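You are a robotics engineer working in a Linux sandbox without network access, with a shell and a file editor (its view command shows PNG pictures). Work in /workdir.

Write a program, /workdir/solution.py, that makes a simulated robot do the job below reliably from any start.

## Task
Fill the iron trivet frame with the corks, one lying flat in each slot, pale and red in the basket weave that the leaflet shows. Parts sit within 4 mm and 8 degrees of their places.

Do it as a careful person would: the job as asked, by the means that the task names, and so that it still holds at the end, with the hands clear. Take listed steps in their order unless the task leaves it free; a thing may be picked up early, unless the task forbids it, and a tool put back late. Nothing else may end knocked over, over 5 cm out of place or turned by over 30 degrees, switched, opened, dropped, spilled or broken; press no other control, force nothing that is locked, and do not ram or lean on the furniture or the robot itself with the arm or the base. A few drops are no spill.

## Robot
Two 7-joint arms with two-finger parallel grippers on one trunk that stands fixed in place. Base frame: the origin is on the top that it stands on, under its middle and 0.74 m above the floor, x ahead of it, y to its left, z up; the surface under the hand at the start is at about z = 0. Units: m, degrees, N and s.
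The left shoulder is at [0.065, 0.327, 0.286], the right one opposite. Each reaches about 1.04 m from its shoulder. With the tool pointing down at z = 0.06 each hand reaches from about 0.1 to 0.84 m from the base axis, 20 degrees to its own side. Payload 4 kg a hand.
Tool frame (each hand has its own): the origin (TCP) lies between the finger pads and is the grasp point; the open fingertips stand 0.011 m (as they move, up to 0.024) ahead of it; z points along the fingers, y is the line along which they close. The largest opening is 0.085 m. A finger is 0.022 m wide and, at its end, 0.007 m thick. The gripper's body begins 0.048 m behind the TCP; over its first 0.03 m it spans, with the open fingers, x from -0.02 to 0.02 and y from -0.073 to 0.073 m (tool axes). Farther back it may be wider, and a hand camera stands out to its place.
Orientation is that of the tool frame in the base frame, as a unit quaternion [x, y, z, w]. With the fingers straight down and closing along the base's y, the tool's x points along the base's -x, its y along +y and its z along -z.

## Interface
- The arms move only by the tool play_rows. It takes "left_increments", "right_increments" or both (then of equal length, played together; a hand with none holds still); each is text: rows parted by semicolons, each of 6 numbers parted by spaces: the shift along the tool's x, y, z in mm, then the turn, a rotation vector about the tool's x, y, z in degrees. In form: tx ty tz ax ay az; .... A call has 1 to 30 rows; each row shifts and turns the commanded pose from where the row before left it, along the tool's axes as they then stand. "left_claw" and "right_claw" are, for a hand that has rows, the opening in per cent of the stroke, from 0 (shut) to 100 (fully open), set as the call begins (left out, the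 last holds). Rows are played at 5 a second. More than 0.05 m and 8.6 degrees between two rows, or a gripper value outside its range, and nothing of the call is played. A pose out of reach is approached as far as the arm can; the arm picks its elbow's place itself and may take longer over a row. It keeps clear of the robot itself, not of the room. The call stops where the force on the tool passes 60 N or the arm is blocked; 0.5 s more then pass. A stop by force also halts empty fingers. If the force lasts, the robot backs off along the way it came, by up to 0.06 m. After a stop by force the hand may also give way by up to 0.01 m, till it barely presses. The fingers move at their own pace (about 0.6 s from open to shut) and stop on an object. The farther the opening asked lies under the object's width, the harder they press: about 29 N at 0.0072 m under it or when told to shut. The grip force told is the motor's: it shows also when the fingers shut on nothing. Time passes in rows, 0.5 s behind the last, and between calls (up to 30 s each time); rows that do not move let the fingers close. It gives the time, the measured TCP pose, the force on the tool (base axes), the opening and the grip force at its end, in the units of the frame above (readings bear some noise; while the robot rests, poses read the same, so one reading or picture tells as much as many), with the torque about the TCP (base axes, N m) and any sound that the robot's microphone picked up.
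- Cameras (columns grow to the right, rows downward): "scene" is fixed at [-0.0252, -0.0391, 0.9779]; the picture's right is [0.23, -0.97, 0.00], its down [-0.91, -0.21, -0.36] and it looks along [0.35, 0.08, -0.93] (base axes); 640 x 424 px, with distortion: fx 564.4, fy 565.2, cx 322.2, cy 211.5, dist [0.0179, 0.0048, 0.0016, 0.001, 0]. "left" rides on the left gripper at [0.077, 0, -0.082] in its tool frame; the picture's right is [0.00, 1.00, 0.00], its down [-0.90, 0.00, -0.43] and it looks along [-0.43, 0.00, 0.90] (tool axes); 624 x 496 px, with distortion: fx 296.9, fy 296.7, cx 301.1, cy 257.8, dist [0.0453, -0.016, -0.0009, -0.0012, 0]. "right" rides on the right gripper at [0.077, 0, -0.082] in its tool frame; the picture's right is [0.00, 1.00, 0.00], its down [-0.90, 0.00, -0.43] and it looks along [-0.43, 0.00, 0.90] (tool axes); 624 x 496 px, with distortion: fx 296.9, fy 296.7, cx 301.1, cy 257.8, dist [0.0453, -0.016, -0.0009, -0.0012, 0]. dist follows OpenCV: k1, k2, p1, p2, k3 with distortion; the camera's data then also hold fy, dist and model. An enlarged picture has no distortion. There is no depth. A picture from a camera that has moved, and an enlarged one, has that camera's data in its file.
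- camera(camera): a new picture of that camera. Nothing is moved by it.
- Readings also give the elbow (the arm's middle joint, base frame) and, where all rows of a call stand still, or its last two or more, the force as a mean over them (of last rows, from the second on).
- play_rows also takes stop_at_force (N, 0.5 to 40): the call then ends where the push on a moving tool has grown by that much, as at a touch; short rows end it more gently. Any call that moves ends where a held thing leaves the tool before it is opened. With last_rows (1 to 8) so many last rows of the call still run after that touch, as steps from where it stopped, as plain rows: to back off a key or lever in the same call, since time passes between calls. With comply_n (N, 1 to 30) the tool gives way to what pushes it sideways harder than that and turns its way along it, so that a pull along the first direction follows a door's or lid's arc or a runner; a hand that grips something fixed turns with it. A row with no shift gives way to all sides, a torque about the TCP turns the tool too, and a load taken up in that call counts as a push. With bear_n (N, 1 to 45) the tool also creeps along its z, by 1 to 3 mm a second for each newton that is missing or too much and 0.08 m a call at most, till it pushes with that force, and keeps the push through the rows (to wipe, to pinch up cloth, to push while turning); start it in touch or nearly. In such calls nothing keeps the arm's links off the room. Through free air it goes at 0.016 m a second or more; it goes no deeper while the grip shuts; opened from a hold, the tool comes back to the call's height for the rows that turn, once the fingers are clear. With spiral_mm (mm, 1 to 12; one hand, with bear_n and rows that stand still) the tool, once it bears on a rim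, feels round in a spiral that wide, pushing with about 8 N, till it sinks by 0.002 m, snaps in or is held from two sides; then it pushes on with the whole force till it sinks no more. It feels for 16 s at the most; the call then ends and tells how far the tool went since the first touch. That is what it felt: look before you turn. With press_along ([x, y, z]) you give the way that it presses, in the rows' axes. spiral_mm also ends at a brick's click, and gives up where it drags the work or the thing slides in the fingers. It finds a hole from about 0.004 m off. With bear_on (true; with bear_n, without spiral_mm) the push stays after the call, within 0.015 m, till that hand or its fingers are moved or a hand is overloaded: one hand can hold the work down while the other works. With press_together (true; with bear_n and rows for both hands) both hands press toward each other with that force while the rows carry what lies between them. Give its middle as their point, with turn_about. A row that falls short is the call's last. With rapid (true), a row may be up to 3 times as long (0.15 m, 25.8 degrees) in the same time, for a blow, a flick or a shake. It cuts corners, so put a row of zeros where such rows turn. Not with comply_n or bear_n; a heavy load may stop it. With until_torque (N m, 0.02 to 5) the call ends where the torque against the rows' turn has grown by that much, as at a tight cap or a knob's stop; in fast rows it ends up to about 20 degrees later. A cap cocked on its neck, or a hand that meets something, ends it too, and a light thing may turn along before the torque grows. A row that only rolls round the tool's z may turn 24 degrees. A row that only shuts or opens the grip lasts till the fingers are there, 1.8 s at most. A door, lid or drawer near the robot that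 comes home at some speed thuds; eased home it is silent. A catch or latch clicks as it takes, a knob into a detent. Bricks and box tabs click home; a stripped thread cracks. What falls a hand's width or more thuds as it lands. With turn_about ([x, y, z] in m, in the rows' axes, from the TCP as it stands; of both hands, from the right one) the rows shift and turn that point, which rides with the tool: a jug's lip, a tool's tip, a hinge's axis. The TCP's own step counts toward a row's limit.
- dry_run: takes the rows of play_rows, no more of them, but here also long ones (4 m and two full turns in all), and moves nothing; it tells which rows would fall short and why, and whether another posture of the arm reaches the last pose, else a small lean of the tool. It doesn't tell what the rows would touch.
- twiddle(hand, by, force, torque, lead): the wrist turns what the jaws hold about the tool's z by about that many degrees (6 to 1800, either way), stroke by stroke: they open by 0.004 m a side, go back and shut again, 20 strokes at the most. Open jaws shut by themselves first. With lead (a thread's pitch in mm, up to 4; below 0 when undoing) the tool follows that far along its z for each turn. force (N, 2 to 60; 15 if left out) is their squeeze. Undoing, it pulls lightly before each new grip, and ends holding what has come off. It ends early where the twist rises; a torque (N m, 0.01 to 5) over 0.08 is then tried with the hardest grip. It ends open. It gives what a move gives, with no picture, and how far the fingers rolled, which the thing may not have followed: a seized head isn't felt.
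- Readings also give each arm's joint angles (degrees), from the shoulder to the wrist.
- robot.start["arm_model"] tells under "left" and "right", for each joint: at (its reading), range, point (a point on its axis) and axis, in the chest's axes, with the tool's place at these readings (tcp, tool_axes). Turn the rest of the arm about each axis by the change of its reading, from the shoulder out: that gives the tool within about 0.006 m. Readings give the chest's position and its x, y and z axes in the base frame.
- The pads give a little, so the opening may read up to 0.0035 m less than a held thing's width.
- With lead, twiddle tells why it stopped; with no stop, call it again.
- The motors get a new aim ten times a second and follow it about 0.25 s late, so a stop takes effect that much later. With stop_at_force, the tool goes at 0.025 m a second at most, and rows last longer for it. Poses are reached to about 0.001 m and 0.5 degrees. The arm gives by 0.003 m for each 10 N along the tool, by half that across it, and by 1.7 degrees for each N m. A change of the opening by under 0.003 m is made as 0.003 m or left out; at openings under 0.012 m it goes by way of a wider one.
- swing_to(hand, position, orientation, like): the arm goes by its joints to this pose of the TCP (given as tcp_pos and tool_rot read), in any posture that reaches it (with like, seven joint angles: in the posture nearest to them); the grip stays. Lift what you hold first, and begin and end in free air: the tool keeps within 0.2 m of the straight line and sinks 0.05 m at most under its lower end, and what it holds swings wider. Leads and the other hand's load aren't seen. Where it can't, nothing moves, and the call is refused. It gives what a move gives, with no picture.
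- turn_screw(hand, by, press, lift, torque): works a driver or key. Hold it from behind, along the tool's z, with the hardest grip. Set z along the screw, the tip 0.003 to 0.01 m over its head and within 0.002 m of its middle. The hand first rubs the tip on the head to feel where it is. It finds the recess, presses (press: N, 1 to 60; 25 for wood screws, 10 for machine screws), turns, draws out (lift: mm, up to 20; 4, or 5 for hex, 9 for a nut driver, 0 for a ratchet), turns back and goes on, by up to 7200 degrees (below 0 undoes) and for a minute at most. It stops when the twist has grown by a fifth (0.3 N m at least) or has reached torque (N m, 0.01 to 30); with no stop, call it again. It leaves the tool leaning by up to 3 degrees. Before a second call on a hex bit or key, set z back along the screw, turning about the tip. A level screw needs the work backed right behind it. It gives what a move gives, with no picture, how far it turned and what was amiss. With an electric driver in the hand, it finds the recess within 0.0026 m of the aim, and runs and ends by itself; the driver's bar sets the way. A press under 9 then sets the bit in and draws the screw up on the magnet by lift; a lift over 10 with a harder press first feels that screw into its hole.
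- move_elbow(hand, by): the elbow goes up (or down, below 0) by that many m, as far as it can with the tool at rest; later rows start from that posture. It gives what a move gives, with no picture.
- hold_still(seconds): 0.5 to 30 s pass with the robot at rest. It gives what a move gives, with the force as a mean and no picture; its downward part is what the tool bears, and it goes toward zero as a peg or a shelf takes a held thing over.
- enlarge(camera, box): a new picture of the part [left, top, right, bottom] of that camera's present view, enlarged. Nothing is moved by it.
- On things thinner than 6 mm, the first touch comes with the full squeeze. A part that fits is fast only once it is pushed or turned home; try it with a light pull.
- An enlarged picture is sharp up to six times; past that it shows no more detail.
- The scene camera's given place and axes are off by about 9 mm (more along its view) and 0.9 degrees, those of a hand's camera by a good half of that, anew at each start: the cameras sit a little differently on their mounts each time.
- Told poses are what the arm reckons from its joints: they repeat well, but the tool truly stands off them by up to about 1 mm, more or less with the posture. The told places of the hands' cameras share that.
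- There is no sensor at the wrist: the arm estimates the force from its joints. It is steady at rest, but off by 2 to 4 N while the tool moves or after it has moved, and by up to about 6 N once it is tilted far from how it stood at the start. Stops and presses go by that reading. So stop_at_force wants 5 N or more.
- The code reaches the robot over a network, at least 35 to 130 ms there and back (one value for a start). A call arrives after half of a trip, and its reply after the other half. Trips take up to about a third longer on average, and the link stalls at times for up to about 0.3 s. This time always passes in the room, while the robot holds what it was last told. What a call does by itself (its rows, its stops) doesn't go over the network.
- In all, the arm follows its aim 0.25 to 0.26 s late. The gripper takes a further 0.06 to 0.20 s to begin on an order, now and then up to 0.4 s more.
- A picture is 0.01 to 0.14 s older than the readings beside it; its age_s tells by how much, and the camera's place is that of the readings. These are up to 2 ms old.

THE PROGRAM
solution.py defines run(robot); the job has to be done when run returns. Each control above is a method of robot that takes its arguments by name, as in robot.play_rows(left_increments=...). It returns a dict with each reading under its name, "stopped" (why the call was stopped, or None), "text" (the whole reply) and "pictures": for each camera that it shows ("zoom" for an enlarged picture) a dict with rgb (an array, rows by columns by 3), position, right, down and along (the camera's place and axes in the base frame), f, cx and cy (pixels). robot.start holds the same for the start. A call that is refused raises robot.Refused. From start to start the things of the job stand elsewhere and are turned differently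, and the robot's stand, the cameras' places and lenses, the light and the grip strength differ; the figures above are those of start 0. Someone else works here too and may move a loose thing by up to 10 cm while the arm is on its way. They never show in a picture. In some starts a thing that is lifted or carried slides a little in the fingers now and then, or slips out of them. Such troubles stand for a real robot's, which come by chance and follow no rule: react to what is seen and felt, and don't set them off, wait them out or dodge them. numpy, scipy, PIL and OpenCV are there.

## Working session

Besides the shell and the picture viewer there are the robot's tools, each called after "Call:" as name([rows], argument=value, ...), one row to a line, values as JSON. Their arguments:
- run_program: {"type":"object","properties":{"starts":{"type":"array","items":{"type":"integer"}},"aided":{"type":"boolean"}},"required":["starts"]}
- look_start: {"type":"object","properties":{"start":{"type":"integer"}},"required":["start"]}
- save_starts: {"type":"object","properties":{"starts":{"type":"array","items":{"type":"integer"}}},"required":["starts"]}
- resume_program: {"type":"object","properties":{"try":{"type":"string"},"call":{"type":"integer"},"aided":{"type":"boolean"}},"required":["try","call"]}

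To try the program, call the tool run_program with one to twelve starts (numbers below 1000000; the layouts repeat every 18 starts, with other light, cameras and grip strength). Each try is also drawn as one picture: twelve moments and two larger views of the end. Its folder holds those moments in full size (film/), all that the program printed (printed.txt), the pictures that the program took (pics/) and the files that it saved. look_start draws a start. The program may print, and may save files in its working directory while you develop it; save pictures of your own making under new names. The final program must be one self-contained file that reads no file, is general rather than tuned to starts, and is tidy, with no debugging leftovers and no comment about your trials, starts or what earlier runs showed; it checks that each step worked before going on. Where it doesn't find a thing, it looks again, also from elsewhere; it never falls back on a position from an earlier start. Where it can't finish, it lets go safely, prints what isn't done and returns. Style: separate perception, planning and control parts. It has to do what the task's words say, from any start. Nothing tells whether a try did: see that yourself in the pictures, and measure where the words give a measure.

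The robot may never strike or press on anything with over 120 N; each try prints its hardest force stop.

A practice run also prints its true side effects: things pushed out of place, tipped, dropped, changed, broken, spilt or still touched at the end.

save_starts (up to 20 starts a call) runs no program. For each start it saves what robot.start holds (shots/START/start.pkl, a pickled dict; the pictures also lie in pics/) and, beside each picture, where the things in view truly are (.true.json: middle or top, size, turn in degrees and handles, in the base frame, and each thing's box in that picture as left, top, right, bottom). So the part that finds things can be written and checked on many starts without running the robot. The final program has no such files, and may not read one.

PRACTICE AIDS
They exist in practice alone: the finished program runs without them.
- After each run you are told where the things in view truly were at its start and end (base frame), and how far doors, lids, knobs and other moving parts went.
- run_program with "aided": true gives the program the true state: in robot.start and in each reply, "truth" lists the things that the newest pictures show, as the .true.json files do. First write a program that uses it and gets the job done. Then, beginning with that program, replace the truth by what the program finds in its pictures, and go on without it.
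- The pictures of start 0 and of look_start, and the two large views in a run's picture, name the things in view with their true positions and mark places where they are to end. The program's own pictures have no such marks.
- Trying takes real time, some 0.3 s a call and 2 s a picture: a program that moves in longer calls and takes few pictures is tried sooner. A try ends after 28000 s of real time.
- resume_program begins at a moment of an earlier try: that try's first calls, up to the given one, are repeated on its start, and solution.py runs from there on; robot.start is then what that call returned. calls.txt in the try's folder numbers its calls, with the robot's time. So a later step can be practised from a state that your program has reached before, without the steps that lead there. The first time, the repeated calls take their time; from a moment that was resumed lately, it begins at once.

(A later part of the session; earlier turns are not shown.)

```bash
    for hold in holds:
        for turned, lean in product(hold.turns, PICK_LEANS):
            tip = fingertip_reach(hold.width)
            cost, q = pose_cost(world, hand, hand_at(cork, turned, lean, (0, 0, tip)))
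            if not np.isfinite(cost):
                continue
            cost += hold.cost + lean_cost(lean) + np.abs(q - joints).max() / 200
            for depth, opening, shift in product(hold.depths, hold.openings, hold.shifts):
                pose = hand_at(cork, turned, lean, (shift, 0, tip - depth))
                if finger_clearance(world, pose, hold.width, opening, cork) > 0.001:
                    cramped = 500 * (hold.depths[0] - depth) + 200 * (hold.openings[0] - opening)
                    grip = Grip(hand, cork, hold, pose, opening, cost + cramped)
                    grip.cost += 4 * cork.failures[grip.kind]
                    grips.append(grip)
                    break
        if grips and not cork.failures:
            break
    for grip in sorted(grips, key=lambda g: g.cost):
        if np.isfinite(pose_cost(world, hand, grip.pose.shifted(HOVER * UP))[0]):
            return grip
    return None


def place_poses(world, hand, target, hold, offset):
    """Poses that hold a cork at a target, the cheapest first, each with its joint angles."""
    rated = []
    for turned, lean in product(hold.turns, PLACE_LEANS):
        pose = hand_at(target, turned, lean, offset)
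        cost, joints = pose_cost(world, hand, pose)
        if np.isfinite(cost + pose_cost(world, hand, pose.shifted(HOVER * UP))[0]):
            rated.append((cost + 3 * lean_cost(lean), pose, joints))
    return sorted(rated, key=lambda option: option[0])


def release_height(world, pose, centre, hold, lowest):
    """How low the held cork's axis can go, from a pose that has it at centre."""
    spare = finger_clearance(world, pose, hold.width, hold.width + RELEASE_GAP)
    return max(lowest, centre[2] - spare + 0.0008)


def carry_height(world):
    """The height at which a carried cork's axis passes over everything."""
    tops = [c.centre[2] + CORK_HALF * abs(c.axis[2]) + CORK_RADIUS for c in world.loose]
    return max(tops + [SEAT_HEIGHT + CORK_RADIUS]) + CORK_RADIUS + 0.014


def level_ways(world, start, goal, offset):
    """Ways that take the held point in a straight line while the hand turns either way round."""
    ends = start.to_base(offset), goal.to_base(offset)
    nearer = wrap(heading(goal.axes[:, 1]) - heading(start.axes[:, 1]))
    for swivel in (nearer, nearer - np.copysign(360, nearer)):
        rest = Rotation.from_matrix(start.axes.T @ turn("z", -swivel) @ goal.axes)
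        way = []
        for share in np.linspace(0, 1, 9)[1:]:
            tipped = start.axes @ Rotation.from_rotvec(share * rest.as_rotvec()).as_matrix()
            axes = turn("z", share * swivel) @ tipped
            way.append(Pose(ends[0] + share * (ends[1] - ends[0]) - axes @ offset, axes))
        if all(clears_boards(world, pose) for pose in way):
            yield way


def resting_places(world, cork):
    """Free places on the trays for a held cork, the nearest first."""
    grid = box_points(*[(-0.065, 0, 0.065)] * 2, [TRAY_FLOOR + CORK_RADIUS])
    spots = [spot for tray in world.trays for spot in tray.pose.to_base(grid)]
    free = [s for s in spots if all(np.linalg.norm(s - c.centre) > 0.058 for c in world.loose)]
    free.sort(key=lambda spot: np.linalg.norm(spot - cork.centre))
    return [Cork(cork.colour, spot, cork.yaw) for spot in free]


# ---- what to do next -----------------------------------------------------------------


def caught_slot(world, cork):
    """The slot in which a cork lies with one end up on the wall, if it is one of its colour."""
    for slot in set(SLOTS) - world.filled:
        seat = world.frame.seat(slot)
        along, across, above = seat.pose.to_local(cork.centre)
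        if abs(along) < 0.018 and abs(across) < 0.005 and above < 0.009:
            if cork.is_near(seat, 0.02, 28) and abs(cork.tilt) > 5:
                return slot
    return None


def push_poses(world, hand, cork, slot):
    """Two poses between which a finger pushes a caught cork's raised end into the slot."""
    seat, opening = world.frame.seat(slot), BY_ENDS.openings[0]
    outward = seat.axis * np.sign(seat.axis @ cork.axis * cork.tilt)
    raised_end = (cork.centre - seat.centre) @ outward + CORK_HALF
    offset = np.array([0, 0, fingertip_reach(opening)])
    for _, pose, _ in place_poses(world, hand, seat, BY_ENDS, offset):
        stops = (raised_end + 0.006, CORK_HALF - 0.0015)
        poses = [pose.shifted((stop - opening / 2) * outward) for stop in stops]
        spare = min(finger_clearance(world, p, opening, opening, cork) for p in poses)
        return [p.shifted(max(0.001 - spare, 0.005) * UP) for p in poses]
    return None


def next_transfer(world, postures, working_hand):
    """The next grip and the slot that the cork goes to, or None.

    Corks that lie astray on the frame come first. Otherwise the slots are taken in the
    leaflet's order, each with the cork that is easiest to fetch.
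    """
    strays = [cork for cork in world.loose if world.is_on_frame(cork)]
    free = [slot for slot in SLOTS if slot not in world.filled | world.covered]
    tries = [(slot, strays) for slot in free + sorted(world.covered)]
    for slot, corks in tries + [(slot, world.loose) for slot in free]:
        grips = []
        for hand, joints in postures.items():
            if place_poses(world, hand, world.frame.seat(slot), BY_ENDS, (0, 0, 0.02)):
                fitting = [cork for cork in corks if cork.colour == slot_colour(slot)]
                grips += filter(None, (best_grip(world, hand, joints, c) for c in fitting))
        if grips:
            return min(grips, key=lambda g: g.cost + CHANGE_OF_ARMS * (g.hand != working_hand)), slot
    return None


EOF
cat > src/p3_control.py <<'EOF'
# ======================================================================================
# Control
# ======================================================================================

TOUCH_FORCE = 10.0
SQUEEZE = 0.0085  # how far under a cork's width the jaws are told to close
HIGH = 0.38  # a height of the TCP that is clear of everything on the table
OVERVIEW_SPOTS = {"left": (0.29, 0.58), "right": (0.29, -0.08)}
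MORE_OVERVIEW_SPOTS = [(0.29, 0.3), (0.29, 0.0), (0.29, 0.75), (0.29, -0.4)]
PARKING_SPOT = np.array([0.29, 0.58])  # of the left hand
MOST_SETBACKS = 25


class Setback(Exception):
    """A step did not work. The job goes on from what can then be seen."""


@dataclass
class Load:
    """A cork in the jaws, with its pose in the tool frame."""

    colour: str
    hold: Hold
    pose: Pose

    def seen_from(self, tool):
        return Cork.at(self.colour, tool.carrying(self.pose))


class Arm:
    """One arm with its gripper and camera. A move that does not work raises Setback."""

    def __init__(self, robot, hand, world):
        self.robot, self.hand, self.world = robot, hand, world
        self.reply = robot.start
        self.aim = self.pose  # as commanded: rows count from here
        self.mount = None
        self.table_tone = None
        self.load = None

    def reading(self, name):
        return self.reply[f"{self.hand}_{name}"]

    @property
    def pose(self):
        axes = Rotation.from_quat(self.reading("tool_rot")).as_matrix()
        return Pose(np.array(self.reading("tcp_pos")), axes)

    @property
    def joints(self):
        return np.array(self.reading("joint angles"))

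    def holds(self, hold):
        return abs(self.reading("width") - hold.width) < 0.004

    def _call(self, control, **arguments):
        try:
            self.reply = control(**arguments)
        except self.robot.Refused as refusal:
            raise Setback(f"refused: {refusal}") from None
        if self.reply["stopped"]:
            self.aim = self.pose
            raise Setback(f"the {self.hand} arm stopped: {self.reply['stopped']}")

    def _check_arrival(self, goal):
        distance, angle = self.pose.gap_to(goal)
        arrived = distance < 0.005 and angle < 3
        self.aim = goal if arrived else self.pose
        if not arrived:
            raise Setback(f"the {self.hand} arm fell short of its goal")
        if self.load and not self.holds(self.load.hold):
            raise Setback("the cork slipped out of the fingers")

    def move(self, *way, step=0.04, opening=None, guarded=False):
        """Go through poses in straight lines; a guarded move ends at a touch."""
        rows = rows_through(self.aim, way, step, 8.0) + ["0 0 0 0 0 0"]
        options = {"stop_at_force": TOUCH_FORCE} if guarded else {}
        if opening is not None:
            options[f"{self.hand}_claw"] = 100 * opening / STROKE
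        for first in range(0, len(rows), 30):
            options[f"{self.hand}_increments"] = ";".join(rows[first : first + 30])
            self._call(self.robot.play_rows, **options)
        self._check_arrival(way[-1])

    def set_opening(self, opening):
        self.move(self.aim, opening=opening)

    def rise_to(self, height):
        if self.aim.position[2] < height - 0.002:
            self.move(self.aim.shifted((height - self.aim.position[2]) * UP))

    def lower_to(self, goal):
        """Come down on a pose from above, feeling the way where things may be touched."""
        if self.aim.position[2] > goal.position[2] + 0.045:
            self.move(goal.shifted((self.aim.position[2] - goal.position[2] - 0.01) * UP),
                      goal.shifted(0.035 * UP))
        self.move(goal, step=0.005, guarded=True)

    def can_follow(self, way):
        rows = ";".join(rows_through(self.aim, way, 0.15, 50.0))
        with suppress(self.robot.Refused):
            reply = self.robot.dry_run(**{f"{self.hand}_increments": rows})
            return "every row is in reach" in reply["text"]
        return False

    def travel(self, goal):
        """Swing through free air to a pose, in the posture that suits it."""
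        for route in swing_routes(self.world, self.hand, self.joints, goal):
            before = self.reply
            try:
                for pose, joints in route:
                    self._swing(pose, joints)
                return
            except Setback:
                if self.reply is not before:
                    raise
        raise Setback(f"no clear way for the {self.hand} arm")

    def _swing(self, pose, joints):
        self._call(
            self.robot.swing_to,
            hand=self.hand,
            position=pose.position.tolist(),
            orientation=Rotation.from_matrix(pose.axes).as_quat().tolist(),
            like=joints.tolist(),
        )
        self._check_arrival(pose)

    def look(self):
        picture = self.robot.camera(camera=self.hand)["pictures"][self.hand]
        return View(picture, self.reading("width"), self.mount, self.table_tone)

    def look_from(self, pose):
        self.travel(pose)
        self.set_opening(STROKE)
        return self.look()


class Job:
    """Fills the frame, one checked step after the other."""

    def __init__(self, robot):
        self.world = World()
        self.arms = {hand: Arm(robot, hand, self.world) for hand in SIDE}
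        self.arm = self.arms["right"]  # the one at work; the other is parked
        self.parked = set()
        self.doubtful = []  # spots that need a close look before the work goes on
        self.unsearched = None
        self.confirmed = False

    def run(self):
        setbacks = 0
        while setbacks < MOST_SETBACKS:
            try:
                if not self.step():
                    break
            except Setback as setback:
                print(f"Setback: {setback}.")
                setbacks += 1
                self.free_hand()
        self.finish()

    def step(self):
        """Do the next useful thing; False when there is none left."""
        world = self.world
        if world.frame is None:
            self.survey()
        elif self.doubtful:
            self.examine(self.doubtful.pop(0))
        elif len(world.filled) < len(SLOTS):
            return self.push_caught_cork() or self.transfer_cork() or self.search()
        elif not self.confirmed:
            self.examine((world.frame.x, world.frame.y))
        else:
            return False
        return True

    def finish(self):
        self.free_hand()
        for arm in self.arms.values():
            with suppress(Setback):
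                self.park(arm)
        missing = [slot for slot in SLOTS if slot not in self.world.filled]
        if self.world.frame is None:
            print("Not done: the trivet frame was not found.")
        elif missing:
            for row, cell, _ in missing:
                print(f"Not done: a {WEAVE[row][cell]} cork in row {row + 1}, cell {cell + 1}.")
        elif not self.confirmed:
            print("Not done: the last look over the filled frame.")
        else:
            print("Done: a cork lies flat in each of the 18 slots.")

    # ---- taking turns ----------------------------------------------------------------

    def park(self, arm):
        if arm.hand not in self.parked:
            choices = overview_choices(PARKING_SPOT * (1, SIDE[arm.hand]), 0.48)
            arm.travel(easiest(self.world, arm.hand, choices)[1][0])
            self.parked.add(arm.hand)

    def use(self, hand):
        """Let an arm work, with the other one out of its way."""
        for arm in self.arms.values():
            if arm.hand != hand:
                self.park(arm)
        self.parked.discard(hand)
        self.arm = self.arms[hand]
        return self.arm

    def arm_for(self, choices):
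        """The arm that best reaches one of some sets of poses, and that set; or None twice."""
        options = []
        for hand in self.arms:
            choice = easiest(self.world, hand, choices)
            if choice:
                options.append((choice[0] + CHANGE_OF_ARMS * (hand != self.arm.hand), hand, choice[1]))
        if not options:
            return None, None
        _, hand, poses = min(options, key=lambda option: option[0])
        return self.use(hand), poses

    # ---- looking ---------------------------------------------------------------------

    def survey(self):
        """Look over the table from high up till the frame is found."""
        for arm in self.arms.values():
            arm.rise_to(HIGH)
        for hand, spot in OVERVIEW_SPOTS.items():
            choice = easiest(self.world, hand, overview_choices(spot, 0.48))
            self.note_overview(self.arms[hand].look_from(choice[1][0]))
        self.parked = {"left"}
        for spot in MORE_OVERVIEW_SPOTS:
            if self.world.frame is None or len(self.world.trays) < 2:
                arm, poses = self.arm_for(overview_choices(spot, 0.45))
                if arm:
                    self.note_overview(arm.look_from(poses[0]))
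        if self.world.frame is None:
            raise Setback("the frame is not in sight")

    def note_overview(self, view):
        world = self.world
        world.boards += find_boards(view)
        self.note_frame(find_frame(view))
        self.note_trays(view)
        self.note_lying_corks(view, WORK_AREA)

    def note_frame(self, frame):
        world = self.world
        if frame is None or any(b.hides(frame.pose.position) for b in world.boards):
            return False
        world.frame = frame.turned_toward(world.frame.yaw if world.frame else 45.0)
        return True

    def note_trays(self, view):
        for new in find_trays(view):
            others = [t for t in self.world.trays if np.hypot(t.x - new.x, t.y - new.y) > 0.2]
            self.world.trays = others + [new]

    def note_lying_corks(self, view, area):
        world = self.world
        found = [cork for cork in find_lying_corks(view, area) if not world.is_on_frame(cork)]
        raised = [cork for cork in world.loose if not world.lies_flat(cork)]
        found = [cork for cork in found if not any(cork.overlaps(other) for other in raised)]
        world.take_in(found, lambda c: c not in raised and is_within(c, area) and view.shows_cork(c))

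    def locate_frame(self, view):
        """Measure the frame in a view, and search the view if it is not where it was."""
        frame = fit_frame(view, self.world.frame, (0.006, 0.003, 0.001))
        if frame is None:
            found = find_frame(view)
            frame = found and fit_frame(view, found)
        return self.note_frame(frame)

    def calibrate(self, arm):
        """Find out, once for each arm, how its camera sits and how it sees the table."""
        if arm.mount is not None:
            return
        choice = easiest(self.world, arm.hand, calibration_choices(self.world.frame))
        if choice is None:
            raise Setback(f"the {arm.hand} camera cannot be brought over the frame")
        views = [arm.look_from(pose) for pose in choice[1]]
        result = calibrate(views, self.world.frame)
        if result is None:
            if not self.note_frame(find_frame(views[1])):
                self.find_moved_frame()
            raise Setback("the views of the frame do not agree")
        arm.mount, self.world.frame = result
        arm.table_tone = np.mean([view.table_tone for view in views], axis=0)

    def find_moved_frame(self):
        frame = self.world.frame
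        for spot in [(frame.x - 0.03, frame.y)] + MORE_OVERVIEW_SPOTS:
            arm, poses = self.arm_for(overview_choices(spot, 0.45))
            if arm and self.note_frame(find_frame(arm.look_from(poses[0]))):
                return
        raise Setback("the frame is not in sight")

    def examine(self, spot):
        """Look at a spot from two places: where corks lie there, and how the slots are."""
        world = self.world
        at_frame = np.hypot(spot[0] - world.frame.x, spot[1] - world.frame.y) < 0.03
        self.looks += at_frame
        arm, poses = self.arm_for(stereo_choices(spot, (0, 60, -60)[self.looks % 3]))
        if arm is None:
            return
        self.calibrate(arm)
        views = [arm.look_from(pose) for pose in poses]
        self.note_trays(views[0])
        if at_frame:
            self.note_slots(views)
        if len(world.filled) < len(SLOTS):
            area = area_around(spot, 0.2)

            def counts(cork):
                return at_frame or not world.is_on_frame(cork)

            seated = [world.frame.seat(slot) for slot in world.filled]
            world.take_in(
                list(filter(counts, find_corks_in_depth(views, area, seated))),
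                lambda c: counts(c) and is_within(c, area) and all(v.shows_cork(c) for v in views),
            )

    def note_slots(self, views):
        world = self.world
        located = all([self.locate_frame(view) for view in views])
        frame = world.frame
        if not located or not all(view.shows(frame.pose.position[None]).all() for view in views):
            self.doubtful.insert(0, (frame.x, frame.y))
            raise Setback("the frame is not where it was")
        world.filled = {slot for slot in SLOTS if is_seated(views, frame, slot)}
        empty = {slot for slot in SLOTS if all(is_empty(view, frame, slot) for view in views)}
        world.covered = set(SLOTS) - world.filled - empty
        self.confirmed = len(world.filled) == len(SLOTS)

    def search(self):
        """Look at one more spot for missing corks; False when all have been looked at."""
        if self.unsearched is None:
            self.unsearched = search_spots(self.world)
        if not self.unsearched:
            return False
        self.examine(self.unsearched.pop(0))
        return True
EOF
```

```text
(no output)
```

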